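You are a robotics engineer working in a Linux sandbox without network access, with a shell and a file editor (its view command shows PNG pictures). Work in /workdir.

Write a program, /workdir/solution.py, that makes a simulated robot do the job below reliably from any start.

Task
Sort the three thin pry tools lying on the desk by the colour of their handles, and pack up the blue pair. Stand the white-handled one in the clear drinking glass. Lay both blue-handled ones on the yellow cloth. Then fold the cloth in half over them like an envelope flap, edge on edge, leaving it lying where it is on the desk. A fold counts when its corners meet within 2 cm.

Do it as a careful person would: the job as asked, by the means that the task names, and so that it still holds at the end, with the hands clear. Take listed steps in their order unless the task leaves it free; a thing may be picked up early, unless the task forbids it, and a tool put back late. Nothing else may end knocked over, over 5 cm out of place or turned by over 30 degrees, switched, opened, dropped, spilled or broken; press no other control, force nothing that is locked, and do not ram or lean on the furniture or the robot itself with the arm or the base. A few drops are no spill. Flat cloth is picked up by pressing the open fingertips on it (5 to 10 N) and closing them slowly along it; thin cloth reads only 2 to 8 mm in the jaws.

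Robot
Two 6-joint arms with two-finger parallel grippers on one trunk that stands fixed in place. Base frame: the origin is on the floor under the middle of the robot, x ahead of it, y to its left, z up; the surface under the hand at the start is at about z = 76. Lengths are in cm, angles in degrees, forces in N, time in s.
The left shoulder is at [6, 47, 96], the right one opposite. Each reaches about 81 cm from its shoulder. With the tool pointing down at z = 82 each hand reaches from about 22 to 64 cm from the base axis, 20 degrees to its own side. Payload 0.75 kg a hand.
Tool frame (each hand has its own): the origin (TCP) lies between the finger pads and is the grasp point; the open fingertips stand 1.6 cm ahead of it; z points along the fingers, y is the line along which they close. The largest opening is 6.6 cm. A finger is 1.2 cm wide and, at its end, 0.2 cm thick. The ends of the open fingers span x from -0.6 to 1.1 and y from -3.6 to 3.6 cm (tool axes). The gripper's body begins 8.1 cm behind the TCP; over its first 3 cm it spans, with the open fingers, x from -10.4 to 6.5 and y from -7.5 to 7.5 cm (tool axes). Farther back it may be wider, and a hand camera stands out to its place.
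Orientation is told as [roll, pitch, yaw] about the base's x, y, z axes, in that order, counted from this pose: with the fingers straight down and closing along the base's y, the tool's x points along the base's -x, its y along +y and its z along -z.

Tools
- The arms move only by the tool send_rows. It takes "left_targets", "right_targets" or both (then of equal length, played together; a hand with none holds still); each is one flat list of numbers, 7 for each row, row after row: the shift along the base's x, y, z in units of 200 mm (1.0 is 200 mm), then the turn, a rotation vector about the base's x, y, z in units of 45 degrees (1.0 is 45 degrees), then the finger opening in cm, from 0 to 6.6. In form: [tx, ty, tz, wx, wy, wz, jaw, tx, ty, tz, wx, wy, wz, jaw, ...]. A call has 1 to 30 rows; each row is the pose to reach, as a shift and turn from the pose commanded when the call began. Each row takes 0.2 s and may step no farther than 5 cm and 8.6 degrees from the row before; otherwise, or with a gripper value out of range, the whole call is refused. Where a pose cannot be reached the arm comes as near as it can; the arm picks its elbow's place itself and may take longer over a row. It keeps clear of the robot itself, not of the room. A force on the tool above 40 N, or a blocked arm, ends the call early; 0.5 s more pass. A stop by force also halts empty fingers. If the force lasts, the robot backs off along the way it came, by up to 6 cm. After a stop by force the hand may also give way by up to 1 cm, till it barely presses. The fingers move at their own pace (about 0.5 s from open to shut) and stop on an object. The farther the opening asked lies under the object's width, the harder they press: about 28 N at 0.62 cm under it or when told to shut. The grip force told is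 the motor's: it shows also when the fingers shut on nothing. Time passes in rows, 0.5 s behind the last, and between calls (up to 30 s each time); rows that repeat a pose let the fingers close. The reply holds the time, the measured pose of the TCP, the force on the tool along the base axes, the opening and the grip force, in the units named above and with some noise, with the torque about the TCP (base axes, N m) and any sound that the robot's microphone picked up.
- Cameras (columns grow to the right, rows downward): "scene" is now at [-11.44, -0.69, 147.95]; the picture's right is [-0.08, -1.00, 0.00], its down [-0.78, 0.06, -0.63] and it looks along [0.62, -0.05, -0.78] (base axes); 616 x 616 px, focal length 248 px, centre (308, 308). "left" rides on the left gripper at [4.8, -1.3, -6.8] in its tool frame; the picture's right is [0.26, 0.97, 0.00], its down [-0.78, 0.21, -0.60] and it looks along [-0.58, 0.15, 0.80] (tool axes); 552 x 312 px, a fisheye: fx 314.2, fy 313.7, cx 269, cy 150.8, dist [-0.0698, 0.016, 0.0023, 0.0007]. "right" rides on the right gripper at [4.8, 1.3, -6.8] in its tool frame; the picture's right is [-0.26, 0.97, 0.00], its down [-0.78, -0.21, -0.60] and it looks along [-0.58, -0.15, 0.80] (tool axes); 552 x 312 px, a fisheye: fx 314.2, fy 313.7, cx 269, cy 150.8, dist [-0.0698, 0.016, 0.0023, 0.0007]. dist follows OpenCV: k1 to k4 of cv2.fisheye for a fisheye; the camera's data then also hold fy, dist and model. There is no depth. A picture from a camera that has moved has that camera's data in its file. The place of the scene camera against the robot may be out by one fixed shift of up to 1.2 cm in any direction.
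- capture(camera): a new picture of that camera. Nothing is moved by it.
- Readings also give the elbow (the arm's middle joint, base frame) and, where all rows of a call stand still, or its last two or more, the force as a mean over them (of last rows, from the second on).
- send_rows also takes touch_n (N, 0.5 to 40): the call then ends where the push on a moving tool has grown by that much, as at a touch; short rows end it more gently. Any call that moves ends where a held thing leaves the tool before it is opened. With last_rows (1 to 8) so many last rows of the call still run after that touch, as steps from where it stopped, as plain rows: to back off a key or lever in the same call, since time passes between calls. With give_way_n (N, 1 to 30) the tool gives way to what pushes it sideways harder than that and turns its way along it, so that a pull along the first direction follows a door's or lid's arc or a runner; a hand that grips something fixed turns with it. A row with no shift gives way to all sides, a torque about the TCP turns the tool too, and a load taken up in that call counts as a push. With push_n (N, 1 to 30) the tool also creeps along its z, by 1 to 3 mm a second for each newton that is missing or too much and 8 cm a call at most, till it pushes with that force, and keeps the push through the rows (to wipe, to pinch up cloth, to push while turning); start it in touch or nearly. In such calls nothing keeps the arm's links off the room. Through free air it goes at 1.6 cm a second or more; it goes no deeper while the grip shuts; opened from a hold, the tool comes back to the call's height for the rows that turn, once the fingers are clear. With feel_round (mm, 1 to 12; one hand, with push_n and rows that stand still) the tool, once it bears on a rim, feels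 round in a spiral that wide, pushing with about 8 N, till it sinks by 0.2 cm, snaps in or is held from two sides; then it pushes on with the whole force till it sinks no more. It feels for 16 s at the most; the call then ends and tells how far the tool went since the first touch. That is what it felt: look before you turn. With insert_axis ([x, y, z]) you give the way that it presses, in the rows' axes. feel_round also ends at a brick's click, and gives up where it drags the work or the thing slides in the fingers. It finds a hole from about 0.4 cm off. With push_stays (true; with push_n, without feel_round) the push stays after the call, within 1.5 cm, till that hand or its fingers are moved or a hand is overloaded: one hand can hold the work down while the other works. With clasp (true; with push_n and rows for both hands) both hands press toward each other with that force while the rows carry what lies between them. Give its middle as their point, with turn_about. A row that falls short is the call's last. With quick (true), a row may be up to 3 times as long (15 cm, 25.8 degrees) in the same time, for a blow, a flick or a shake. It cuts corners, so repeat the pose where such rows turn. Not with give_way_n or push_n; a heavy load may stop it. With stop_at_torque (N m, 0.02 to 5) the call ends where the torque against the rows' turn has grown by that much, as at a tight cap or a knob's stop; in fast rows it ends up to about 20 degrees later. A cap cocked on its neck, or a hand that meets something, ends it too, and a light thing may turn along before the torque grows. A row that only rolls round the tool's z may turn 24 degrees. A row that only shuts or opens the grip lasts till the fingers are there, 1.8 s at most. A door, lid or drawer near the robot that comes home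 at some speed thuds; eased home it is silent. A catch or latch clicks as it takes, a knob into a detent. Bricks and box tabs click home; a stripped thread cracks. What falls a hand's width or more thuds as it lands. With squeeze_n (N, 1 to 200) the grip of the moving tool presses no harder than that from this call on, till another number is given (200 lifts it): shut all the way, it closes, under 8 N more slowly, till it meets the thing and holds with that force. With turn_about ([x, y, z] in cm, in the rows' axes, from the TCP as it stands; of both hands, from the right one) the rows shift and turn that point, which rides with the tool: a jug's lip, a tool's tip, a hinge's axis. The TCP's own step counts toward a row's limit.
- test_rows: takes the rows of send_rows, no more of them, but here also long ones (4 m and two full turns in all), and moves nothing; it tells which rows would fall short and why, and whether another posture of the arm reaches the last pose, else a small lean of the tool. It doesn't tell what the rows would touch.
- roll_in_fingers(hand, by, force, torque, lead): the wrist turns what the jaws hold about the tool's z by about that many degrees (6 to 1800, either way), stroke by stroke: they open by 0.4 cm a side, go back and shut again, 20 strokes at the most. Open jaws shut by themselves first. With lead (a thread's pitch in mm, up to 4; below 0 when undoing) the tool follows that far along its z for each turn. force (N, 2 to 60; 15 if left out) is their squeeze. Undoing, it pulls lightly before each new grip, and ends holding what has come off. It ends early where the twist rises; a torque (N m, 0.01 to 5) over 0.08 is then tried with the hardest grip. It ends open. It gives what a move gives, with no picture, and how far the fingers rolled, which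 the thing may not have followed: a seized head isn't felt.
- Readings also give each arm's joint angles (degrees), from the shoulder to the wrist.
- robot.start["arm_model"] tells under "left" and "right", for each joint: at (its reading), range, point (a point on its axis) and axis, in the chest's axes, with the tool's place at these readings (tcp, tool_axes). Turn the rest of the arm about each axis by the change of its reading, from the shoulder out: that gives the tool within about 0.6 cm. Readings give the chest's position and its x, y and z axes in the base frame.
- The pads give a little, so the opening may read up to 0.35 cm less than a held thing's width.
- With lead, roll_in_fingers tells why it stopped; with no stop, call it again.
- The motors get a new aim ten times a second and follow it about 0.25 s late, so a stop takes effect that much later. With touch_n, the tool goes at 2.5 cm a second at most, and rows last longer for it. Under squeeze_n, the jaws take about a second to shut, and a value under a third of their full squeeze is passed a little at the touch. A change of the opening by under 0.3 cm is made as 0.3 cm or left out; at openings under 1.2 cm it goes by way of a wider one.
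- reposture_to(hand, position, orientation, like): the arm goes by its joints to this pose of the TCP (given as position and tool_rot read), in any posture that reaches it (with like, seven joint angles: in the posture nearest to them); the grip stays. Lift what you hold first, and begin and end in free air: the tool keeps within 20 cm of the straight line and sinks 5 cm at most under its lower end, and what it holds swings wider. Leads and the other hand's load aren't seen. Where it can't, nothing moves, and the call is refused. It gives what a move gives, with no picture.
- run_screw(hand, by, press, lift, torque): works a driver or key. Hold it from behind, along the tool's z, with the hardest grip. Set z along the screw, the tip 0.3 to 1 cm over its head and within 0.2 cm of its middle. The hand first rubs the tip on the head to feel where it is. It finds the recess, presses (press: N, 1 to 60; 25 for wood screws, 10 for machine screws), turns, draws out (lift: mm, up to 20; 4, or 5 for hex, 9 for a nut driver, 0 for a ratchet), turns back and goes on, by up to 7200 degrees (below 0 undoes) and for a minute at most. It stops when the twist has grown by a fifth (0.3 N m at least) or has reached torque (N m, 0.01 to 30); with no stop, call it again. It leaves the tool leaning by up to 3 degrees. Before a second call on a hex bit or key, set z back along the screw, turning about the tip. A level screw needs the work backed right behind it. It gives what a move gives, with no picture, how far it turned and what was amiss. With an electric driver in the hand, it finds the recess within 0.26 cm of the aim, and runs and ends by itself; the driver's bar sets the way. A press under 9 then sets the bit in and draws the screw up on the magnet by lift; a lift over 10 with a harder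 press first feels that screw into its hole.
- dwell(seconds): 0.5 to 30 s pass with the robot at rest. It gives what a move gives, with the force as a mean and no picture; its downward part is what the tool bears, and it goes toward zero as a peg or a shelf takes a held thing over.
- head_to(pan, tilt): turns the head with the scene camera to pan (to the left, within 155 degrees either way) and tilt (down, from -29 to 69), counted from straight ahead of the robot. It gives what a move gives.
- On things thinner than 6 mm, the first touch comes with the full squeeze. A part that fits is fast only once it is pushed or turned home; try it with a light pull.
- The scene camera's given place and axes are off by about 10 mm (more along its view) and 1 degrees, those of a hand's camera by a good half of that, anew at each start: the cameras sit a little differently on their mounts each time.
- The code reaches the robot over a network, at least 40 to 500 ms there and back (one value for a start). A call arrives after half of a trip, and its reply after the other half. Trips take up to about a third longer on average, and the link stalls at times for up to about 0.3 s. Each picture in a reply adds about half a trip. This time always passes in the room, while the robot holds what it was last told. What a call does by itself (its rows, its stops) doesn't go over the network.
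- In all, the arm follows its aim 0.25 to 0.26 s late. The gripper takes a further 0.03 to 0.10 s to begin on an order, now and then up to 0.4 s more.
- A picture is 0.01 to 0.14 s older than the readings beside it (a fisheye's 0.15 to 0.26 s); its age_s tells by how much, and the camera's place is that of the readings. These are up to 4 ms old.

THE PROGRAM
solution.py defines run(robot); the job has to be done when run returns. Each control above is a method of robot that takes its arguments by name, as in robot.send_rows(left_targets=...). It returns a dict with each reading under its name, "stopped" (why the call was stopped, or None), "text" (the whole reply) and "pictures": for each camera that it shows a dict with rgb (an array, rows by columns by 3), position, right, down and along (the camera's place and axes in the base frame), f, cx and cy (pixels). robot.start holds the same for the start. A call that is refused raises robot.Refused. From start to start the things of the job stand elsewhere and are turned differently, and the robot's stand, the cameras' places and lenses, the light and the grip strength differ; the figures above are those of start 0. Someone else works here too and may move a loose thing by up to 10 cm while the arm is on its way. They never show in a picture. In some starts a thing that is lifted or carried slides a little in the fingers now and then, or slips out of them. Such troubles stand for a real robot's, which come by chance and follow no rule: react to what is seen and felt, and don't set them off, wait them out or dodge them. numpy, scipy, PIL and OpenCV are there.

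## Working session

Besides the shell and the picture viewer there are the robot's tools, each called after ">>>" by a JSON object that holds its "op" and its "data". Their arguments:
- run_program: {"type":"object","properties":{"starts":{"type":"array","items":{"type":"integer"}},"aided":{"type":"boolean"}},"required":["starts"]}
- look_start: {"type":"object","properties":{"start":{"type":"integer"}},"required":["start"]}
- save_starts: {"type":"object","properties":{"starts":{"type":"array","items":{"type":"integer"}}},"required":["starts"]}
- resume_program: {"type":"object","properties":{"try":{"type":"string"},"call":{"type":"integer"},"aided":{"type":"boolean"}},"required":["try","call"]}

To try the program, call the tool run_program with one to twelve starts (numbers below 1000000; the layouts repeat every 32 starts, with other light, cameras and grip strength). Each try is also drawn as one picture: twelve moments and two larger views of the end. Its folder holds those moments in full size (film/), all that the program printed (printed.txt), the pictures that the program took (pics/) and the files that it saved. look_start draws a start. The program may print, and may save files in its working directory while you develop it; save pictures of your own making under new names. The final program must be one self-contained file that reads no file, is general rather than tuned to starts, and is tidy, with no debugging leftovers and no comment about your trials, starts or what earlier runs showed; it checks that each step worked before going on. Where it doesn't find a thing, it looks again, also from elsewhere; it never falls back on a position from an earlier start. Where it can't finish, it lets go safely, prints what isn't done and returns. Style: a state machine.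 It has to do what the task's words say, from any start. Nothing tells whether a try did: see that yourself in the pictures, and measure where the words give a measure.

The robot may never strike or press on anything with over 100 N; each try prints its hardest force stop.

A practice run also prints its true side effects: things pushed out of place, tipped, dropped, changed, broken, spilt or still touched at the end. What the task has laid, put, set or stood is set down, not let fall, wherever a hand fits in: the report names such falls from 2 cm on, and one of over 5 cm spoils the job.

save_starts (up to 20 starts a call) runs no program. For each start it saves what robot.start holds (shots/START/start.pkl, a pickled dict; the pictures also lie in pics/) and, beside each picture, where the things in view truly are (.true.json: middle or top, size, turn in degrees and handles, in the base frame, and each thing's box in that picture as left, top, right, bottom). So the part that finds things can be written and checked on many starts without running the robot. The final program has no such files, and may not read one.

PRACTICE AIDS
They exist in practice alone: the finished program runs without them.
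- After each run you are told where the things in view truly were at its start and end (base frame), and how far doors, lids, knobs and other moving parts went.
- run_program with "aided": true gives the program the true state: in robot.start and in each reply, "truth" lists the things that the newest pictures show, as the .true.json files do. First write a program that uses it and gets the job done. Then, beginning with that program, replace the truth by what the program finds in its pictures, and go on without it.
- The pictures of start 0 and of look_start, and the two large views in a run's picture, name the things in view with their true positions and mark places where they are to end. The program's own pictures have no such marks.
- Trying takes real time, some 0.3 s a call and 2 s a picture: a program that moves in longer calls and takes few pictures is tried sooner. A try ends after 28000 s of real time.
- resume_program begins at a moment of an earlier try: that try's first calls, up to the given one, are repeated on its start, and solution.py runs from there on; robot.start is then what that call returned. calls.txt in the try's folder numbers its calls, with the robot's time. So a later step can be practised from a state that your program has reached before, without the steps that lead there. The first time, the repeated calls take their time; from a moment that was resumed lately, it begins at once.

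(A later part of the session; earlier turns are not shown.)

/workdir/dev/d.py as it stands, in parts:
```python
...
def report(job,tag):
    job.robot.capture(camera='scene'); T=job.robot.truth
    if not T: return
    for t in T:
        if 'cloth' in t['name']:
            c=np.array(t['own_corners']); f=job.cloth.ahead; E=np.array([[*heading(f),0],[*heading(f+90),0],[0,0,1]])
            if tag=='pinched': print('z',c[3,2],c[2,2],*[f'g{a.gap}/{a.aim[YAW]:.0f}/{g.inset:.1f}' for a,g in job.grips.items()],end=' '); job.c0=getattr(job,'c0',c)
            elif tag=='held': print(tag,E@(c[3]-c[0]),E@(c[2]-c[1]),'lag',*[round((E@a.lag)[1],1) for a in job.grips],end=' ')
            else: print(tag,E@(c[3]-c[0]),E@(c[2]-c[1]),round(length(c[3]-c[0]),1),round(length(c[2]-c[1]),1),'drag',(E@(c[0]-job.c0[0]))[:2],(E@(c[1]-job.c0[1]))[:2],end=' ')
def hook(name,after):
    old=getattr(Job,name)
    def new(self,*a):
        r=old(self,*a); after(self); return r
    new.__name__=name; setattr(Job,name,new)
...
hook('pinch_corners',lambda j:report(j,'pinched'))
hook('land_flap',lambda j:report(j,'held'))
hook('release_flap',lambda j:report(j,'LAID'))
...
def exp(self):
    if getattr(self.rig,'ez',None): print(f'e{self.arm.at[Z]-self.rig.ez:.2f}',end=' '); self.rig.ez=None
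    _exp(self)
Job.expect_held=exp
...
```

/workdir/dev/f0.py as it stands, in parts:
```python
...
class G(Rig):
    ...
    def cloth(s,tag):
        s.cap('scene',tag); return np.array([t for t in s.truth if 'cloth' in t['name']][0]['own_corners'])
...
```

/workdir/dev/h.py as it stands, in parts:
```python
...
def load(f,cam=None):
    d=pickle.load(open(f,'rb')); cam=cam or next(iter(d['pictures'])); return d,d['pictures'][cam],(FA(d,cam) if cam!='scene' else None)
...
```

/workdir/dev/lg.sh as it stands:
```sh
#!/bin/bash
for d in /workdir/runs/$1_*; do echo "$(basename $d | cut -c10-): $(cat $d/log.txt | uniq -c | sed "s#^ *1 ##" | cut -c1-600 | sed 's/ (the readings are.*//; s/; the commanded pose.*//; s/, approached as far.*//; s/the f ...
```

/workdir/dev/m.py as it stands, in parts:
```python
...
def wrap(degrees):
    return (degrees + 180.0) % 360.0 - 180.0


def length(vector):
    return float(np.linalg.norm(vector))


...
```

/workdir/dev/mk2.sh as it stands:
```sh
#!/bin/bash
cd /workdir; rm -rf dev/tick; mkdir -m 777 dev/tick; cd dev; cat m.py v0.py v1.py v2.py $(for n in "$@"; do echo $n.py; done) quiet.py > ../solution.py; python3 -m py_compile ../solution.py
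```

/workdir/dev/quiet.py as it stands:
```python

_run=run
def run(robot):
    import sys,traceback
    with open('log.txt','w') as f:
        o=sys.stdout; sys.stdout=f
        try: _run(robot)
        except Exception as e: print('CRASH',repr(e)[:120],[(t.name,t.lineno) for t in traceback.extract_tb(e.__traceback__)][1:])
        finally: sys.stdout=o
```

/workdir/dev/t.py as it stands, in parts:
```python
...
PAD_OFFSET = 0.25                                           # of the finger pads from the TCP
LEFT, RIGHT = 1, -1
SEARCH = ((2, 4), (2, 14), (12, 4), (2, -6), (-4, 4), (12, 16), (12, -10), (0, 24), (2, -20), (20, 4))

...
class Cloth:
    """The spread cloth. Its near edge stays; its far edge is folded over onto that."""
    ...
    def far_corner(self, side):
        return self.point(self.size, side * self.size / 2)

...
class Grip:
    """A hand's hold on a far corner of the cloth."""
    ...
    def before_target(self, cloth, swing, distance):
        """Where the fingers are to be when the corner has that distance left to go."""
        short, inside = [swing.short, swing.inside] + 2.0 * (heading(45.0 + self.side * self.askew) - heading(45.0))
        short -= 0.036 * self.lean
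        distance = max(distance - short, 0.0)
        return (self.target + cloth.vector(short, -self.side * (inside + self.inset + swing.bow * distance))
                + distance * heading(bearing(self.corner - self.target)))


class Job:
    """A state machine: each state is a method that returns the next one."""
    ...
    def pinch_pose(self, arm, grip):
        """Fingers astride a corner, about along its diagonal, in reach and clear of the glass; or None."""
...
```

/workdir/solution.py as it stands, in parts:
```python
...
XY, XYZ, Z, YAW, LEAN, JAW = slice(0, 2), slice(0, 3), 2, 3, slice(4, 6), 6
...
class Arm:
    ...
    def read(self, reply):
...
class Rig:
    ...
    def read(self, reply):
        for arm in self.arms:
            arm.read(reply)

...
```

View /workdir/runs/043_start309/film.png

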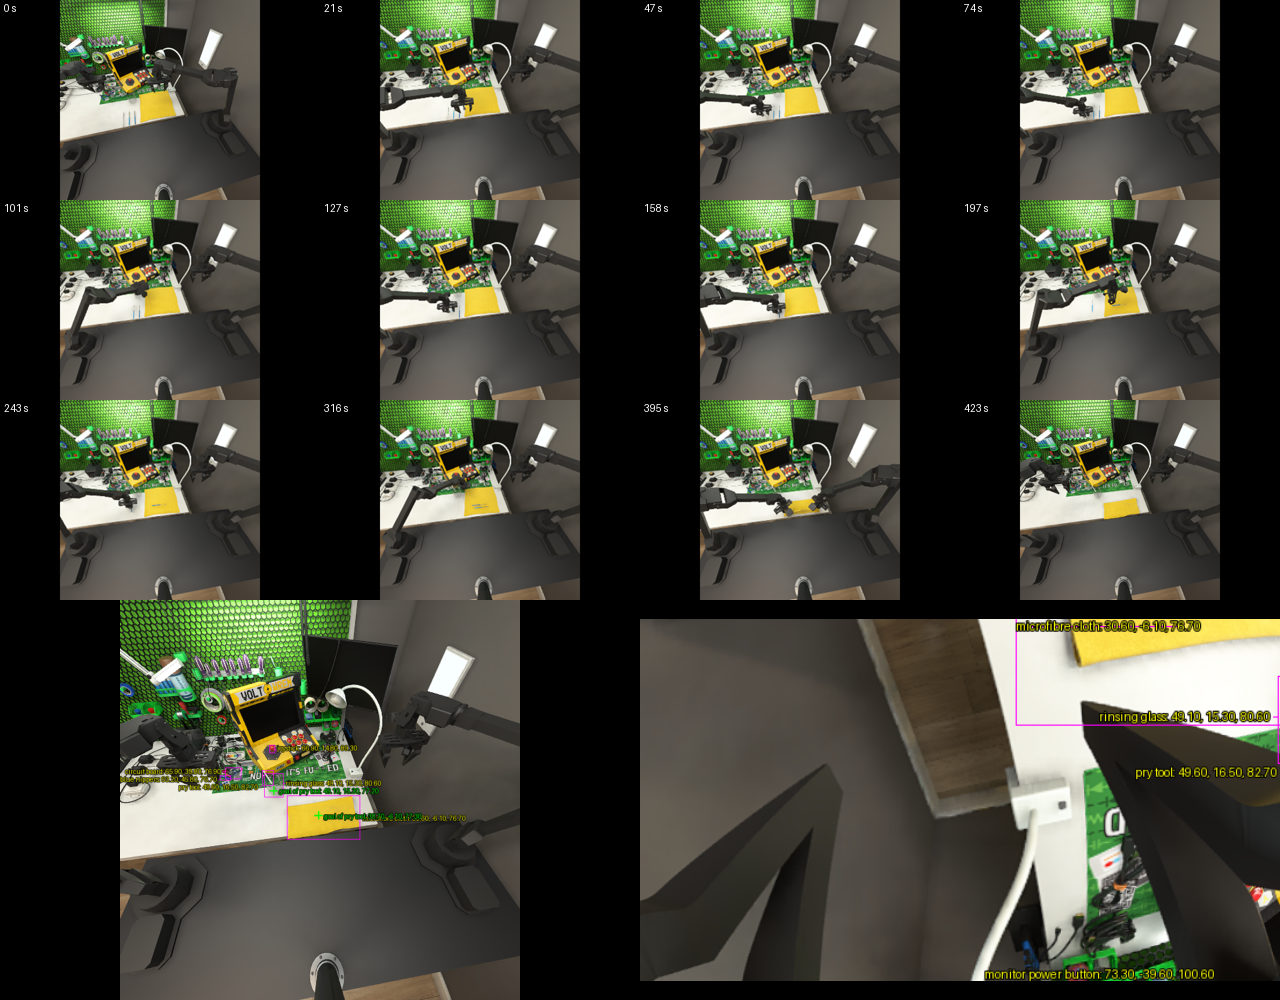

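View /workdir/runs/043_start300/film.png

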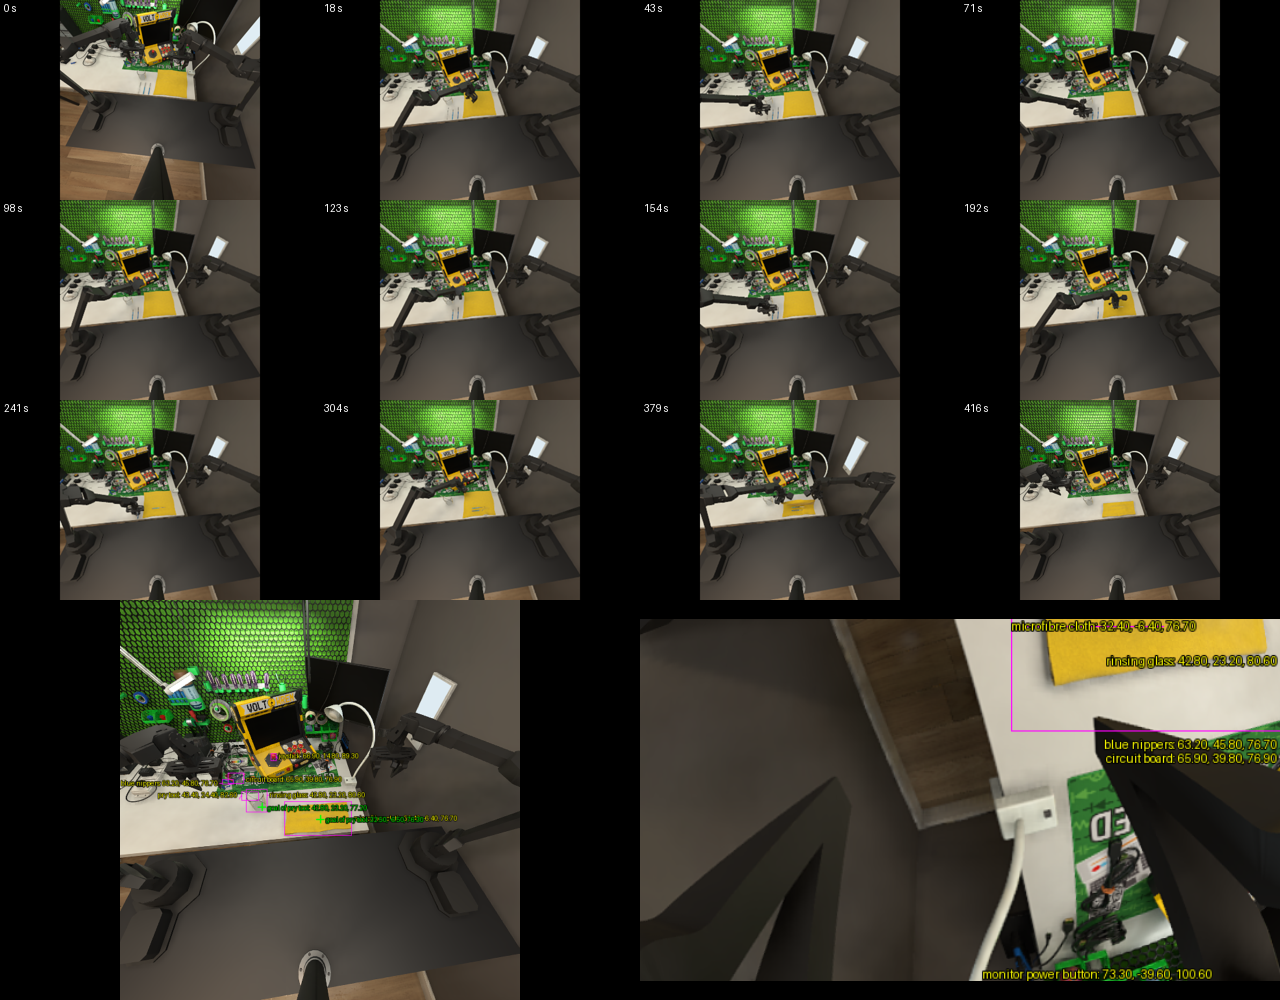

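```bash
cd /workdir; cat > dev/c16.py <<'E'
import sys,glob,json,pickle,numpy as np
sys.path.insert(0,'/workdir'); import solution as S
seen={}
for f in sorted(glob.glob('/workdir/shots/*/start.pkl'),key=lambda f:int(f.split('/')[-2])):
    n=int(f.split('/')[-2])
    if n%32 in seen: continue
    st=pickle.load(open(f,'rb')); T=None
    for g in glob.glob(f.replace('start.pkl','pics/*scene*.true.json')): T=json.load(open(g))
    if T is None: continue
    if isinstance(T,dict): T=T.get('things',T)
    cl=[t for t in T if 'cloth' in t['name']]; gl=[t for t in T if 'glass' in t['name']]
    if not cl or not gl: continue
    class R: start=st; Refused=Exception
    j=S.Job(R); c=np.array(cl[0]['own_corners'])[:,:2]; j.cloth=cloth=S.Cloth(c)
    k=[k for k in gl[0] if k in('middle','top')][0]; j.glass=np.array(gl[0][k][:2])
    out=[]
    for arm,side in zip(j.rig.arms,(1,-1)):
        g=S.Grip(side,cloth.far_corner(side),cloth.ahead+45*side); q=j.pinch_pose(arm,g)
        out.append(None if q is None else (round(S.wrap(q[3]+90*np.sign(S.wrap(g.diagonal-q[3]))-g.diagonal)),round(S.length(q[4:6]))))
    seen[n%32]=1; print(n%32,j.glass,out,end=' | ')
E
python3 dev/c16.py; ls shots | wc -l; cat dev/v2.py
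```

```text
52


def find_cloth(view, desk):
    """The corners of the largest solid yellow patch on the desk, counterclockwise, or None."""
    plan = Plan(view, (40.0, 0.0), (60.0, 110.0), desk + CLOTH_THICKNESS, 0.25)
    patch = ndimage.binary_fill_holes(yellow(plan.rgb) & plan.seen)
    disc = cv2.getStructuringElement(cv2.MORPH_ELLIPSE, (plan.cells(2.5) | 1,) * 2)
    parts, count = ndimage.label(cv2.morphologyEx(patch.astype(np.uint8), cv2.MORPH_OPEN, disc))
    best = (None, 0.0)
    for label in range(1, count + 1):
        points = plan.xy[parts == label].astype(np.float32)
        box = cv2.minAreaRect(points)
        area = len(points) * plan.cell ** 2
        solid = area / max(np.prod(box[1]), 1.0)
        if area > 250.0 and solid > 0.75 and max(box[1]) < 45.0 and area * solid ** 4 > best[1]:
            best = (cv2.boxPoints(box).astype(float), area * solid ** 4)
    return best[0]


def is_square(corners):
    sides = np.linalg.norm(np.roll(corners, 1, axis=0) - corners, axis=1)
    return sides.min() > 0.88 * sides.max()


def trailing_corner(view, middle, ahead, size, desk):
    """The corner of a part-folded cloth that still points out beyond the fold, or None."""
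    plan = Plan(view, middle, 0.75 * size, desk + CLOTH_THICKNESS, 0.2, ahead)
    parts, _ = ndimage.label(ndimage.binary_opening(yellow(plan.rgb) & plan.seen, iterations=2))
    near_half = parts[np.abs(plan.across) < size / 4][:, np.abs(plan.along + size / 4) < size / 4]
    if not near_half.any():
        return None
    cloth = parts == 1 + np.argmax(np.bincount(near_half.ravel())[1:])
    rows = np.flatnonzero(cloth.sum(axis=1) > plan.cells(size / 4))
    if len(rows) < plan.cells(size / 2):
        return None
    far = len(plan.along) - 1 - np.argmax(cloth[rows, ::-1], axis=1)
    tip = int(np.median(np.flatnonzero(far == far.max())))
    if far[tip] - np.percentile(far, 30) < plan.cells(2.5) or min(tip, len(rows) - tip) < plan.cells(3.0):
        return None
    return plan.xy[rows[tip], far[tip]]


def is_folded(view, size, desk):
    """Whether the cloth shows as a plain rectangle of half its size."""
    corners = find_cloth(view, desk)
    if corners is None:
        return False
    short, long = sorted(np.diff(corners[:3], axis=0), key=length)
    plan = Plan(view, corners.mean(axis=0), (length(long) / 2 - 2.5, length(short) / 2 - 2.5),
                desk + CLOTH_THICKNESS, 0.2, bearing(long))
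    return abs(length(short) / size - 0.5) < 0.08 and length(long) > 0.9 * size and yellow(plan.rgb).mean() > 0.995


def cloth_corner(view, near, outward, z, half=5.0, by_finger=True):
    """The tip of the cloth farthest along a bearing and the way that it points, or None where it is hidden."""
    plan = Plan(view, near, half, z, 0.05, outward)
    cloth = ndimage.binary_opening(yellow(plan.rgb) & plan.seen, iterations=2)
    parts, count = ndimage.label(cloth)
    inner = np.bincount(parts[:, plan.along < 0.0].ravel(), minlength=count + 1)[1:]
    if not count or inner.max() * plan.cell ** 2 < 2.0:
        return None
    rows, columns = np.nonzero(parts == 1 + np.argmax(inner))
    tip = columns >= columns.max() - 2
    point = plan.xy[rows[tip], columns[tip]].mean(axis=0) + 0.15 * heading(outward)
    around = Plan(view, point, 0.4, z, 0.05, outward)
    behind = Plan(view, point - 1.2 * heading(outward), 0.35, z, 0.05, outward)
    if (columns.max() > len(plan.along) - 4 or not around.seen.all() or by_finger and finger(around.rgb).mean() > 0.1
            or yellow(behind.rgb).mean() < 0.7):
        return None
    body = plan.xy[rows, columns]
    return point, bearing(point - body[np.linalg.norm(body - point, axis=1) < 3.0].mean(axis=0))


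def finger(rgb):
    return dark(rgb) & (rgb[..., 1] < 1.25 * rgb[..., 0] + 8.0)Traceback (most recent call last):
  File "/workdir/dev/c16.py", line 15, in <module>
    k=[k for k in gl[0] if k in('middle','top')][0]; j.glass=np.array(gl[0][k][:2])
      ~~~~~~~~~~~~~~~~~~~~~~~~~~~~~~~~~~~~~~~~~~^^^
IndexError: list index out of range
```

```bash
cd /workdir; sed -i "s/k=\[k for k in gl\[0\] if k in('middle','top')\]\[0\]/k=[k for k in gl[0] if isinstance(gl[0][k],list) and len(gl[0][k])==3][0]/" dev/c16.py; python3 dev/c16.py
```

```text
0 [47.5 18.4] [(0, 16), (0, 0)] | 1 [46.5 26.8] [(0, 16), (0, 0)] | 2 [45.8 24.4] [(0, 16), (0, 0)] | 3 [42.7 26.3] [(0, 16), (0, 0)] | 4 [47.6 23.1] [(0, 16), (0, 0)] | 5 [45.7 27.8] [(0, 16), (0, 0)] | 6 [48.2 25.9] [(0, 16), (0, 0)] | 7 [46.4 25.4] [(0, 16), (0, 0)] | 8 [45.3 22.7] [(0, 16), (0, 0)] | 9 [48.1 24.9] [(0, 16), (0, 0)] | 10 [45.4 18. ] [(0, 16), (0, 0)] | 11 [ 64.8 -51.4] [None, (0, 0)] | 12 [42.8 23.3] [(0, 16), (0, 0)] | 13 [43.3 19.8] [(0, 16), (0, 0)] | 14 [48.7 27.8] [(0, 16), (0, 0)] | 15 [43.5 15.4] [(0, 16), (0, 0)] | 16 [45.5 28.1] [(0, 16), (0, 0)] | 17 [46.7 28.1] [(0, 16), (0, 0)] | 18 [ 64.9 -49.8] [None, (0, 0)] | 19 [46.  24.5] [(0, 16), (0, 0)] | 20 [46.4 17.3] [(0, 16), (0, 0)] | 21 [49.1 15.3] [(28, 19), (0, 0)] | 22 [44.7 23.5] [(0, 16), (0, 0)] | 23 [47.7 22.4] [(0, 16), (0, 0)] | 24 [45.1 17.7] [(0, 16), (0, 0)] | 25 [45.1 19.9] [(0, 25), (0, 0)] | 26 [43.9 16.2] [(0, 16), (0, 0)] | 27 [45.4 27.8] [(0, 16), (0, 0)] | 28 [48.1 23.3] [(0, 16), (0, 0)] | 29 [44.7 23.9] [(0, 16), (0, 0)] | 30 [46.3 25.8] [(0, 16), (0, 0)] | 31 [48.3 24.7] [(0, 16), (0, 0)] | 
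```

```bash
cd /workdir; python3 - <<'E'
s=open('dev/d.py').read()
s=s.replace("""            elif tag=='held':""","""            elif tag=='arch': print('arch',(E@(c[0]-job.c0[0]))[:2],(E@(c[1]-job.c0[1]))[:2],'tip',*[(E@(c[3 if g.side>0 else 2]-a.at[XYZ]))[:2] for a,g in job.grips.items()],end=' ')
            elif tag=='held':""")
s=s.replace("hook('land_flap'","hook('carry_flap',lambda j:report(j,'arch'))\nhook('land_flap'")
s=s.replace("""'lag',*[round((E@a.lag)[1],1) for a in job.grips],end=' ')""","""'tip',*[(E@(c[3 if g.side>0 else 2]-a.at[XYZ]))[:2] for a,g in job.grips.items()],'terr',*[(E@(np.r_[g.target,0]-c[0 if g.side>0 else 1]))[:2] for a,g in job.grips.items()],end=' ')""")
s=s.replace("print('z',c[3,2],c[2,2],*[f'g{a.gap}/{a.aim[YAW]:.0f}/{g.inset:.1f}' for a,g in job.grips.items()],end=' '); job.c0=getattr(job,'c0',c)","print(*[f'g{a.gap}/{g.askew:.0f}/{g.inset:.1f}' for a,g in job.grips.items()],end=' '); job.c0=getattr(job,'c0',np.array([t for t in job.robot.start['truth'] if 'cloth' in t['name']][0]['own_corners']) if any('cloth' in t['name'] for t in job.robot.start['truth']) else c)")
s=s.replace("    if getattr(self.rig,'ez',None): print(f'e{self.arm.at[Z]-self.rig.ez:.2f}',end=' '); self.rig.ez=None\n","")
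open('dev/d.py','w').write(s)
t=open('dev/t.py').read()
t=t.replace("        short -= 0.036 * self.lean\n","        short += ASKEW_SHORT * abs(self.askew) - 0.036 * self.lean\n")
t=t.replace("LEFT, RIGHT = 1, -1\n","ASKEW_SHORT = 0.0\nLEFT, RIGHT = 1, -1\n")
open('dev/t.py','w').write(t)
E
cp solution.py dev/solution_043.py
cat > dev/p.py <<'E'
ONLY_FOLD=False
PAR=[dict(),dict(ASKEW_SHORT=0.04),dict(ASKEW_SHORT=0.04,peak2=11.5)]
PAR1=[{}]
E
bash dev/mk2.sh t d p
```

```text
(no output)
```

>>> {"op": "run_program", "data": {"starts": [21,53,85,117,149,181], "aided": true}}

```text
start 21: the program ran to its end; ended at 388 s after 308 calls; force stops 0; side effects: none; picture: runs/044_start21/film.png
truly, at the start (base frame, cm): pry tool middle [30.3, 24.0, 76.4], turned -90.0 degrees; beaker top [49.1, 15.3, 77.2], turned -165.0 degrees; pry tool middle [30.3, 19.0, 76.4], turned -90.0 degrees; microfibre cloth middle [40.3, -7.3, 76.3], its own corners [[23.8, 9.7, 76.3], [23.5, -22.7, 76.4], [55.8, -23.5, 76.5], [56.0, 8.7, 76.7]], 100% lying open; pry tool middle [30.3, 14.0, 76.4], turned -90.0 degrees; right desk area top [40.2, -7.2, 76.0], turned -90.0 degrees; coin button middle [67.9, 27.0, 87.5], slid to -0.0 (shut 0.0, open 0.3); rinsing glass middle [49.1, 15.3, 80.6], turned -165.0 degrees; task lamp switch middle [54.6, -26.2, 78.8], slid to 0.0 (shut 0.0, open 0.7); nippers handle middle [60.3, 46.7, 76.7], turned to -0.0 degrees (shut 0.0, open 14.0); joystick middle [66.9, 14.8, 89.3], turned to -0.0 degrees (shut 0.0, open -12.0); blue nippers middle [63.2, 45.8, 76.7], turned -129.0 degrees; circuit board middle [65.9, 39.8, 76.9], turned -38.0 degrees; screen link lead middle [78.6, 31.4, 98.8]; video plug middle [69.1,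 42.5, 76.8], turned -38.0 degrees; board power plug middle [70.2, 40.9, 76.7], turned -38.0 degrees
truly, at the end (base frame, cm): pry tool middle [49.5, 16.3, 82.6], turned 121.0 degrees; beaker top [48.6, 15.4, 77.2], turned -171.0 degrees; microfibre cloth middle [30.2, -6.1, 76.6], its own corners [[24.2, 9.7, 76.3], [24.3, -22.3, 76.4], [21.5, -20.5, 74.5], [21.5, 10.9, 75.2]], 53% lying open; right desk area top [40.2, -7.2, 76.0], turned -90.0 degrees; rinsing glass middle [48.6, 15.4, 80.6], turned -171.0 degrees; joystick middle [66.9, 14.8, 89.3], turned to -0.0 degrees (shut 0.0, open -12.0); nippers handle middle [60.3, 46.7, 76.7], turned to -0.0 degrees (shut 0.0, open 14.0); blue nippers middle [63.2, 45.8, 76.7], turned -129.0 degrees; circuit board middle [65.9, 39.8, 76.9], turned -38.0 degrees
truly, parts that move: coin button slides from 0 (shut) to 3 (open) mm: -0 at the start, -0 to -0 on the way, -0 at the end; task lamp switch slides from 0 (shut) to 7 (open) mm: 0 at the start, 0 to 0 on the way, 0 at the end; nippers handle turns from 0 (shut) to 14 (open) degrees: -0 at the start, -0 to -0 on the way, -0 at the end; joystick turns from 0 (shut) to -12 (open) degrees: -0 at the start, -0 to -0 on the way, -0 at the end; select button slides from 0 (shut) to 3 (open) mm: -0 at the start, -0 to -0 on the way, -0 at the end; b button slides from 0 (shut) to 3 (open) mm: -0 at the start, -0 to -0 on the way, -0 at the end; a button slides from 0 (shut) to 3 (open) mm: -0 at the start, -0 to -0 on the way, -0 at the end; r button slides from 0 (shut) to 3 (open) mm: -0 at the start, -0 to -0 on the way, -0 at the end

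start 53: the program ran to its end; ended at 403 s after 351 calls; force stops 0; side effects: none; picture: runs/044_start53/film.png
truly, at the start (base frame, cm): pry tool middle [30.3, 24.0, 76.4], turned -90.0 degrees; pry tool middle [30.3, 19.0, 76.4], turned -90.0 degrees; microfibre cloth middle [40.3, -7.3, 76.3], its own corners [[23.8, 9.7, 76.3], [23.5, -22.7, 76.4], [55.8, -23.5, 76.5], [56.0, 8.7, 76.7]], 100% lying open; pry tool middle [30.3, 14.0, 76.4], turned -90.0 degrees; right desk area top [40.2, -7.2, 76.0], turned -90.0 degrees; rinsing glass middle [49.1, 15.3, 80.6], turned -165.0 degrees; task lamp switch middle [54.6, -26.2, 78.8], slid to 0.0 (shut 0.0, open 0.7); start button middle [64.6, 7.4, 81.1], slid to -0.0 (shut 0.0, open 0.3); select button middle [67.5, 2.4, 81.1], slid to -0.0 (shut 0.0, open 0.3); joystick middle [66.9, 14.8, 89.3], turned to -0.0 degrees (shut 0.0, open -12.0); coin button middle [67.9, 27.0, 87.5], slid to -0.0 (shut 0.0, open 0.3); b button middle [72.7, 3.9, 85.8], slid to -0.0 (shut 0.0, open 0.3); arcade control panel middle [72.1, 8.9, 85.3], turned to -0.0 degrees (shut 0.0, open 75.0); a button middle [74.9, 0.8, 86.0], slid to -0.0 (shut 0.0, open 0.3); r button middle [76.2, -2.8, 85.6], slid to -0.0 (shut 0.0, open 0.3); y button middle [75.7, 5.8, 87.4], slid to -0.0 (shut 0.0, open 0.3)
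truly, at the end (base frame, cm): pry tool middle [49.7, 16.3, 82.7], turned 167.0 degrees; beaker top [48.7, 15.5, 77.2], turned -170.0 degrees; microfibre cloth middle [32.7, -6.8, 76.7], its own corners [[24.5, 9.7, 76.3], [24.7, -22.7, 76.5], [24.8, -22.2, 77.4], [25.4, 9.8, 77.0]], 52% lying open; right desk area top [40.2, -7.2, 76.0], turned -90.0 degrees; rinsing glass middle [48.7, 15.5, 80.6], turned -170.0 degrees; joystick middle [66.9, 14.8, 89.3], turned to -0.0 degrees (shut 0.0, open -12.0); blue nippers middle [63.2, 45.8, 76.7], turned -129.0 degrees; circuit board middle [65.9, 39.8, 76.9], turned -38.0 degrees
truly, parts that move: task lamp switch slides from 0 (shut) to 7 (open) mm: 0 at the start, 0 to 0 on the way, 0 at the end; start button slides from 0 (shut) to 3 (open) mm: -0 at the start, -0 to -0 on the way, -0 at the end; select button slides from 0 (shut) to 3 (open) mm: -0 at the start, -0 to -0 on the way, -0 at the end; joystick turns from 0 (shut) to -12 (open) degrees: -0 at the start, -0 to -0 on the way, -0 at the end; coin button slides from 0 (shut) to 3 (open) mm: -0 at the start, -0 to -0 on the way, -0 at the end; b button slides from 0 (shut) to 3 (open) mm: -0 at the start, -0 to -0 on the way, -0 at the end; arcade control panel turns from 0 (shut) to 75 (open) degrees: -0 at the start, -0 to -0 on the way, -0 at the end; a button slides from 0 (shut) to 3 (open) mm: -0 at the start, -0 to -0 on the way, -0 at the end

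start 85: the program ran to its end; ended at 433 s after 320 calls; force stops 0; side effects: none; picture: runs/044_start85/film.png
truly, at the start (base frame, cm): pry tool middle [30.3, 24.0, 76.4], turned -90.0 degrees; beaker top [49.1, 15.3, 77.2], turned -165.0 degrees; pry tool middle [30.3, 19.0, 76.4], turned -90.0 degrees; microfibre cloth middle [40.3, -7.3, 76.3], its own corners [[23.8, 9.7, 76.3], [23.5, -22.7, 76.4], [55.8, -23.5, 76.5], [56.0, 8.7, 76.7]], 100% lying open; pry tool middle [30.3, 14.0, 76.4], turned -90.0 degrees; right desk area top [40.2, -7.2, 76.0], turned -90.0 degrees; rinsing glass middle [49.1, 15.3, 80.6], turned -165.0 degrees; task lamp switch middle [54.6, -26.2, 78.8], slid to 0.0 (shut 0.0, open 0.7); joystick middle [66.9, 14.8, 89.3], turned to -0.0 degrees (shut 0.0, open -12.0); coin button middle [67.9, 27.0, 87.5], slid to -0.0 (shut 0.0, open 0.3); start button middle [64.6, 7.4, 81.1], slid to -0.0 (shut 0.0, open 0.3); select button middle [67.5, 2.4, 81.1], slid to -0.0 (shut 0.0, open 0.3); b button middle [72.7, 3.9, 85.8], slid to -0.0 (shut 0.0, open 0.3); arcade control panel middle [72.1, 8.9, 85.3], turned to -0.0 degrees (shut 0.0, open 75.0); a button middle [74.9, 0.8, 86.0], slid to -0.0 (shut 0.0, open 0.3); r button middle [76.2, -2.8, 85.6], slid to -0.0 (shut 0.0, open 0.3)
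truly, at the end (base frame, cm): pry tool middle [49.9, 16.2, 82.6], turned 135.0 degrees; beaker top [49.0, 15.3, 77.2], turned -166.0 degrees; microfibre cloth middle [31.3, -6.3, 76.7], its own corners [[23.0, 9.6, 76.3], [24.9, -22.6, 76.4], [24.0, -22.1, 77.6], [22.1, 9.4, 76.5]], 53% lying open; right desk area top [40.2, -7.2, 76.0], turned -90.0 degrees; rinsing glass middle [49.0, 15.3, 80.6], turned -166.0 degrees; joystick middle [66.9, 14.8, 89.3], turned to -0.0 degrees (shut 0.0, open -12.0); blue nippers middle [63.2, 45.8, 76.7], turned -129.0 degrees; circuit board middle [65.9, 39.8, 76.9], turned -38.0 degrees
truly, parts that move: task lamp switch slides from 0 (shut) to 7 (open) mm: 0 at the start, 0 to 0 on the way, 0 at the end; joystick turns from 0 (shut) to -12 (open) degrees: -0 at the start, -0 to -0 on the way, -0 at the end; coin button slides from 0 (shut) to 3 (open) mm: -0 at the start, -0 to -0 on the way, -0 at the end; start button slides from 0 (shut) to 3 (open) mm: -0 at the start, -0 to -0 on the way, -0 at the end; select button slides from 0 (shut) to 3 (open) mm: -0 at the start, -0 to -0 on the way, -0 at the end; b button slides from 0 (shut) to 3 (open) mm: -0 at the start, -0 to -0 on the way, -0 at the end; arcade control panel turns from 0 (shut) to 75 (open) degrees: -0 at the start, -0 to -0 on the way, -0 at the end; a button slides from 0 (shut) to 3 (open) mm: -0 at the start, -0 to -0 on the way, -0 at the end

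start 117: the program ran to its end; ended at 486 s after 359 calls; force stops 0; side effects: none; picture: runs/044_start117/film.png
truly, at the start (base frame, cm): pry tool middle [30.3, 24.0, 76.4], turned -90.0 degrees; pry tool middle [30.3, 19.0, 76.4], turned -90.0 degrees; microfibre cloth middle [40.3, -7.3, 76.3], its own corners [[23.8, 9.7, 76.3], [23.5, -22.7, 76.4], [55.8, -23.5, 76.5], [56.0, 8.7, 76.7]], 100% lying open; pry tool middle [30.3, 14.0, 76.4], turned -90.0 degrees; right desk area top [40.2, -7.2, 76.0], turned -90.0 degrees; rinsing glass middle [49.1, 15.3, 80.6], turned -165.0 degrees; joystick middle [66.9, 14.8, 89.3], turned to -0.0 degrees (shut 0.0, open -12.0); coin button middle [67.9, 27.0, 87.5], slid to -0.0 (shut 0.0, open 0.3); start button middle [64.6, 7.4, 81.1], slid to -0.0 (shut 0.0, open 0.3); arcade control panel middle [72.1, 8.9, 85.3], turned to -0.0 degrees (shut 0.0, open 75.0); select button middle [67.5, 2.4, 81.1], slid to -0.0 (shut 0.0, open 0.3); task lamp switch middle [54.6, -26.2, 78.8], slid to 0.0 (shut 0.0, open 0.7); b button middle [72.7, 3.9, 85.8], slid to -0.0 (shut 0.0, open 0.3); screen link lead middle [78.6, 31.4, 98.8]
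truly, at the end (base frame, cm): pry tool middle [49.4, 16.1, 82.6], turned -76.0 degrees; beaker top [48.6, 15.1, 77.2], turned -166.0 degrees; microfibre cloth middle [31.4, -6.5, 76.7], its own corners [[23.5, 9.5, 76.3], [24.6, -22.8, 76.4], [23.1, -21.7, 77.0], [23.0, 9.9, 76.6]], 52% lying open; right desk area top [40.2, -7.2, 76.0], turned -90.0 degrees; rinsing glass middle [48.6, 15.1, 80.6], turned -166.0 degrees; task lamp switch middle [54.6, -26.2, 78.8], slid to 0.0 (shut 0.0, open 0.7); joystick middle [66.9, 14.8, 89.3], turned to -0.0 degrees (shut 0.0, open -12.0); nippers handle middle [60.3, 46.7, 76.7], turned to -0.0 degrees (shut 0.0, open 14.0); blue nippers middle [63.2, 45.8, 76.7], turned -129.0 degrees; circuit board middle [65.9, 39.8, 76.9], turned -38.0 degrees
truly, parts that move: joystick turns from 0 (shut) to -12 (open) degrees: -0 at the start, -0 to -0 on the way, -0 at the end; coin button slides from 0 (shut) to 3 (open) mm: -0 at the start, -0 to -0 on the way, -0 at the end; start button slides from 0 (shut) to 3 (open) mm: -0 at the start, -0 to -0 on the way, -0 at the end; arcade control panel turns from 0 (shut) to 75 (open) degrees: -0 at the start, -0 to -0 on the way, -0 at the end; select button slides from 0 (shut) to 3 (open) mm: -0 at the start, -0 to -0 on the way, -0 at the end; task lamp switch slides from 0 (shut) to 7 (open) mm: 0 at the start, 0 to 0 on the way, 0 at the end; b button slides from 0 (shut) to 3 (open) mm: -0 at the start, -0 to -0 on the way, -0 at the end; nippers handle turns from 0 (shut) to 14 (open) degrees: -0 at the start, -0 to -0 on the way, -0 at the end

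start 149: the program ran to its end; ended at 349 s after 318 calls; force stops 0; side effects: none; picture: runs/044_start149/film.png
truly, at the start (base frame, cm): pry tool middle [30.3, 24.0, 76.4], turned -90.0 degrees; beaker top [49.1, 15.3, 77.2], turned -165.0 degrees; pry tool middle [30.3, 19.0, 76.4], turned -90.0 degrees; microfibre cloth middle [40.3, -7.3, 76.3], its own corners [[23.8, 9.7, 76.3], [23.5, -22.7, 76.4], [55.8, -23.5, 76.5], [56.0, 8.7, 76.7]], 100% lying open; pry tool middle [30.3, 14.0, 76.4], turned -90.0 degrees; right desk area top [40.2, -7.2, 76.0], turned -90.0 degrees; rinsing glass middle [49.1, 15.3, 80.6], turned -165.0 degrees; coin button middle [67.9, 27.0, 87.5], slid to -0.0 (shut 0.0, open 0.3); joystick middle [66.9, 14.8, 89.3], turned to -0.0 degrees (shut 0.0, open -12.0); task lamp switch middle [54.6, -26.2, 78.8], slid to 0.0 (shut 0.0, open 0.7); nippers handle middle [60.3, 46.7, 76.7], turned to -0.0 degrees (shut 0.0, open 14.0); blue nippers middle [63.2, 45.8, 76.7], turned -129.0 degrees; circuit board middle [65.9, 39.8, 76.9], turned -38.0 degrees; screen link lead middle [78.6, 31.4, 98.8]; video plug middle [69.1, 42.5, 76.8], turned -38.0 degrees; board power plug middle [70.2, 40.9, 76.7], turned -38.0 degrees
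truly, at the end (base frame, cm): pry tool middle [49.8, 16.2, 82.6], turned 162.0 degrees; beaker top [49.0, 15.4, 77.2], turned -166.0 degrees; microfibre cloth middle [31.9, -6.7, 76.7], its own corners [[24.0, 9.6, 76.3], [24.3, -22.7, 76.5], [24.3, -22.2, 77.4], [24.1, 9.4, 77.9]], 51% lying open; right desk area top [40.2, -7.2, 76.0], turned -90.0 degrees; rinsing glass middle [49.0, 15.4, 80.6], turned -166.0 degrees; joystick middle [66.9, 14.8, 89.3], turned to -0.0 degrees (shut 0.0, open -12.0); blue nippers middle [63.2, 45.8, 76.7], turned -129.0 degrees; circuit board middle [65.9, 39.8, 76.9], turned -38.0 degrees
truly, parts that move: coin button slides from 0 (shut) to 3 (open) mm: -0 at the start, -0 to -0 on the way, -0 at the end; joystick turns from 0 (shut) to -12 (open) degrees: -0 at the start, -0 to -0 on the way, -0 at the end; task lamp switch slides from 0 (shut) to 7 (open) mm: 0 at the start, 0 to 0 on the way, 0 at the end; nippers handle turns from 0 (shut) to 14 (open) degrees: -0 at the start, -0 to -0 on the way, -0 at the end; select button slides from 0 (shut) to 3 (open) mm: -0 at the start, -0 to -0 on the way, -0 at the end; b button slides from 0 (shut) to 3 (open) mm: -0 at the start, -0 to -0 on the way, -0 at the end; a button slides from 0 (shut) to 3 (open) mm: -0 at the start, -0 to -0 on the way, -0 at the end; r button slides from 0 (shut) to 3 (open) mm: -0 at the start, -0 to -0 on the way, -0 at the end

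start 181: the program ran to its end; ended at 370 s after 342 calls; force stops 0; side effects: none; picture: runs/044_start181/film.png
truly, at the start (base frame, cm): pry tool middle [30.3, 24.0, 76.4], turned -90.0 degrees; pry tool middle [30.3, 19.0, 76.4], turned -90.0 degrees; microfibre cloth middle [40.3, -7.3, 76.3], its own corners [[23.8, 9.7, 76.3], [23.5, -22.7, 76.4], [55.8, -23.5, 76.5], [56.0, 8.7, 76.7]], 100% lying open; pry tool middle [30.3, 14.0, 76.4], turned -90.0 degrees; right desk area top [40.2, -7.2, 76.0], turned -90.0 degrees; rinsing glass middle [49.1, 15.3, 80.6], turned -165.0 degrees; task lamp switch middle [54.6, -26.2, 78.8], slid to 0.0 (shut 0.0, open 0.7); start button middle [64.6, 7.4, 81.1], slid to -0.0 (shut 0.0, open 0.3); coin button middle [67.9, 27.0, 87.5], slid to -0.0 (shut 0.0, open 0.3); select button middle [67.5, 2.4, 81.1], slid to -0.0 (shut 0.0, open 0.3); joystick middle [66.9, 14.8, 89.3], turned to -0.0 degrees (shut 0.0, open -12.0); b button middle [72.7, 3.9, 85.8], slid to -0.0 (shut 0.0, open 0.3); arcade control panel middle [72.1, 8.9, 85.3], turned to -0.0 degrees (shut 0.0, open 75.0); nippers handle middle [60.3, 46.7, 76.7], turned to -0.0 degrees (shut 0.0, open 14.0); a button middle [74.9, 0.8, 86.0], slid to -0.0 (shut 0.0, open 0.3); blue nippers middle [63.2, 45.8, 76.7], turned -129.0 degrees
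truly, at the end (base frame, cm): pry tool middle [49.9, 16.2, 82.6], turned 141.0 degrees; beaker top [49.1, 15.3, 77.2], turned -165.0 degrees; microfibre cloth middle [30.5, -5.7, 76.7], its own corners [[23.5, 10.1, 76.3], [24.6, -22.1, 76.4], [22.1, -20.3, 76.0], [21.9, 11.1, 75.6]], 54% lying open; right desk area top [40.2, -7.2, 76.0], turned -90.0 degrees; rinsing glass middle [49.1, 15.3, 80.6], turned -165.0 degrees; joystick middle [66.9, 14.8, 89.3], turned to -0.0 degrees (shut 0.0, open -12.0); blue nippers middle [63.2, 45.8, 76.7], turned -129.0 degrees; circuit board middle [65.9, 39.8, 76.9], turned -38.0 degrees
truly, parts that move: task lamp switch slides from 0 (shut) to 7 (open) mm: 0 at the start, 0 to 0 on the way, 0 at the end; start button slides from 0 (shut) to 3 (open) mm: -0 at the start, -0 to -0 on the way, -0 at the end; coin button slides from 0 (shut) to 3 (open) mm: -0 at the start, -0 to -0 on the way, -0 at the end; select button slides from 0 (shut) to 3 (open) mm: -0 at the start, -0 to -0 on the way, -0 at the end; joystick turns from 0 (shut) to -12 (open) degrees: -0 at the start, -0 to -0 on the way, -0 at the end; b button slides from 0 (shut) to 3 (open) mm: -0 at the start, -0 to -0 on the way, -0 at the end; arcade control panel turns from 0 (shut) to 75 (open) degrees: -0 at the start, -0 to -0 on the way, -0 at the end; nippers handle turns from 0 (shut) to 14 (open) degrees: -0 at the start, -0 to -0 on the way, -0 at the end
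```

```bash
cd /workdir; bash dev/lg.sh 044; ls runs/044_start21 | tr '\n' ' '; cat dev/caps.py
```

```text
181: 0 al 1.1 2.8 g0.44/24/0.0 g0.52/0/0.0 arch [0.5 0.2] [0.8 0.3] tip [0.5 0.2] [0.5 -0.7] held [1.7 -1.5 3.3] [1.5 1. 2.2] tip [0.5 0.3] [0.5 -0.6] terr [1. 0.4] [-0.7 0.2] LAID [-1.6 1. -0.7] [-2.5 1.8 -0.4] 2.0 3.1 drag [-0.3 0.4] [1.1 0.6] Done. fmax 7.6 
117: 1 ASKEW_SHORT=0.04 al 1.9 3.0 pick_white: the white tool is not where it was g0.23/8/0.0 g0.47/0/0.0 arch [0.4 -0.1] [1. 0.] tip [-0. 0.1] [0.5 -0.9] held [1.7 -1.6 3.2] [1.4 1.3 2.] tip [-0. -0.] [0.6 -0.8] terr [0.8 0.1] [-0.7 0.5] LAID [-0.5 0.4 0.3] [-1.5 1.1 0.6] 0.7 2.0 drag [-0.3 -0.2] [1.1 -0.1] Done. fmax 17.1 
21: 2 ASKEW_SHORT=0.04 peak2=11.5 al 0.4 2.6 g0.61/24/0.0 g0.29/0/0.0 arch [0.5 0.] [1. 0.1] tip [0.1 -0.1] [0.8 -1.1] held [1.4 -1.9 2.9] [2.2 0.8 2.1] tip [0.1 -0.1] [0.7 -1.] terr [0.1 0.4] [-0.1 0.3] LAID [-2.7 1.2 -1.1] [-2.8 1.8 -1.9] 3.2 3.8 drag [0.4 0.] [0.8 0.4] Done. fmax 7.3 
85: 3 al 1.0 2.6 g0.22/24/0.0 g0.68/0/0.0 arch [0.7 0.] [1. 0.1] tip [0.2 0.] [0.6 -0.8] held [1.8 -1.9 3.3] [1.5 0.9 1.9] tip [0.2 0.] [0.6 -0.8] terr [1.3 0.2] [-0.6 0.4] LAID [-0.9 -0.2 0.2] [-0.9 0.5 1.2] 0.9 1.6 drag [-0.8 -0.1] [1.4 0.1] Done. fmax 7.3 
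53: 4 ASKEW_SHORT=0.04 al 2.6 1.8 pick_blue: the blue tool is not where it was g0.36/24/0.0 g0.3/0/0.0 arch [0.7 0.] [1.2 0.] tip [0.7 0.3] [0.6 -0.9] held [1.8 -1.7 3.6] [2. 1.2 2.2] tip [0.7 0.3] [0.6 -0.9] terr [-0. 0.] [-0.2 0.6] LAID [0.9 0.1 0.7] [0.1 0.5 0.9] 1.1 1.0 drag [0.7 0.] [1.2 0.] Done. fmax 19.2 
149: 5 ASKEW_SHORT=0.04 peak2=11.5 al 1.5 1.5 g0.46/24/0.0 g0.63/0/0.0 arch [0.3 0.] [0.8 0.] tip [-0. -0.1] [0.5 -0.8] held [1.3 -2. 2.8] [1.9 1.3 2.4] tip [-0. -0.1] [0.6 -0.8] terr [0. 0.1] [-0.3 0.6] LAID [0.1 -0.2 1.6] [-0. 0.5 0.9] 1.6 1.0 drag [0.2 -0.1] [0.8 0.] Done. fmax 7.3 
calls.txt cap_00_seecloth_scene.pkl cap_01_seecloth_scene.pkl cap_02_checkcamera_right.pkl cap_03_checkcamera_left.pkl cap_04_seecorner_left.pkl cap_05_viewsround_left.pkl cap_06_seeglass_left.pkl cap_07_viewsround_left.pkl cap_08_findtool_left.pkl cap_09_pick_left.pkl cap_10_pick_left.pkl cap_11_seeglass_left.pkl cap_12_seeglass_left.pkl cap_13_viewsround_left.pkl cap_14_findtool_left.pkl cap_15_pick_left.pkl cap_16_pick_left.pkl cap_17_layblue_left.pkl cap_18_checkblue_left.pkl cap_19_viewsround_left.pkl cap_20_findtool_left.pkl cap_21_pick_left.pkl cap_22_pick_left.pkl cap_23_layblue_left.pkl cap_24_checkblue_left.pkl cap_25_checkcloth_scene.pkl cap_26_seecorner_left.pkl cap_27_seecorner_left.pkl cap_28_seecorner_left.pkl cap_29_comedownon_left.pkl cap_30_comedownon_left.pkl cap_31_press_left.pkl cap_32_pinched_left.pkl cap_33_seecorner_right.pkl cap_34_comedownon_right.pkl cap_35_comedownon_right.pkl cap_36_press_right.pkl cap_37_pinched_right.pkl cap_38_report_scene.pkl cap_39_report_scene.pkl cap_40_landflap_left.pkl cap_41_landflap_right.pkl cap_42_landflap_left.pkl cap_43_landflap_right.pkl cap_44_landflap_left.pkl cap_45_landflap_right.pkl cap_46_report_scene.pkl cap_47_report_scene.pkl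 cap_48_checkcloth_scene.pkl cap_49_checkfold_scene.pkl film film.png log.txt pics press.txt printed.txt solution.py "montage of pickled captures: caps.py COLS SCALE files (scene pictures are cropped round the cloth)"
import sys,cv2,pickle,numpy as np,os
sys.path.insert(0,'/workdir/dev'); from cam import *
cols=int(sys.argv[1]); sc=float(sys.argv[2]); ims=[]; W,H=int(552*sc),int(312*sc)
for f in sys.argv[3:]:
    d=pickle.load(open(f,'rb')); cam,p=next(iter(d['pictures'].items())); im=np.ascontiguousarray(p['rgb'][...,::-1]); st=int(f.split('start')[1].split('/')[0])%32
    if cam=='scene':
        c=proj(p,[[42,-55,78]] if st in(11,18) else [[35,-2,78]])[0]; s=p['f']/248*(75 if st in(11,18) else 90)
        M=np.array([[W/(2*s),0,W/2-c[0]*W/(2*s)],[0,W/(2*s),H/2-c[1]*W/(2*s)]]); im=cv2.warpAffine(im,M,(W,H),flags=cv2.INTER_CUBIC)
    else: im=cv2.resize(im,(W,H),interpolation=cv2.INTER_AREA)
    cv2.putText(im,f.split('start')[1].split('/')[0]+':'+os.path.basename(f)[4:-4],(3,14),0,0.5,(0,0,255),1); ims.append(im)
while len(ims)%cols: ims.append(np.zeros_like(ims[0]))
cv2.imwrite('/workdir/dev/a.png',np.vstack([np.hstack(ims[i:i+cols]) for i in range(0,len(ims),cols)]))
```

```bash
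cd /workdir; cat dev/pl.py; for s in 21 149 181; do ls runs/044_start$s/cap_*report_scene.pkl | tail -3; done > /tmp/l.txt; python3 dev/caps.py 3 0.8 $(cat /tmp/l.txt)
```

```text
"plan views of scene captures in the cloth frame with true corners: pl.py COLS files"
import os,sys; os.chdir('/workdir'); exec(open('dev/h.py').read())
ims=[];L=[]
for f in sys.argv[2:]:
    d=pickle.load(open(f,'rb')); cam,p=next(iter(d['pictures'].items())); v=View(p); st=int(f.split('start')[1].split('/')[0])%32
    one=st in(11,18); yaw=-45 if one else 0; c=np.array([40.5,-57.5]) if one else np.array([34.,-7-5*(st==25)])
    P=Plan(v,c,(22,16),76.8,0.14,yaw-90); im=u8(P.rgb)[::-1].copy()
    for t in d.get('truth') or []:
        if 'cloth' in t['name']:
            for k,q in enumerate(np.array(t['own_corners'])):
                o=q[:2]-c; cv2.circle(im,(int((o@heading(yaw-90)+22)/0.14),int((16-o@heading(yaw))/0.14)),2,(0,0,255) if k>1 else (255,0,0),-1)
    ims.append(im); L.append(name(f))
mont(ims,int(sys.argv[1]),L)
```

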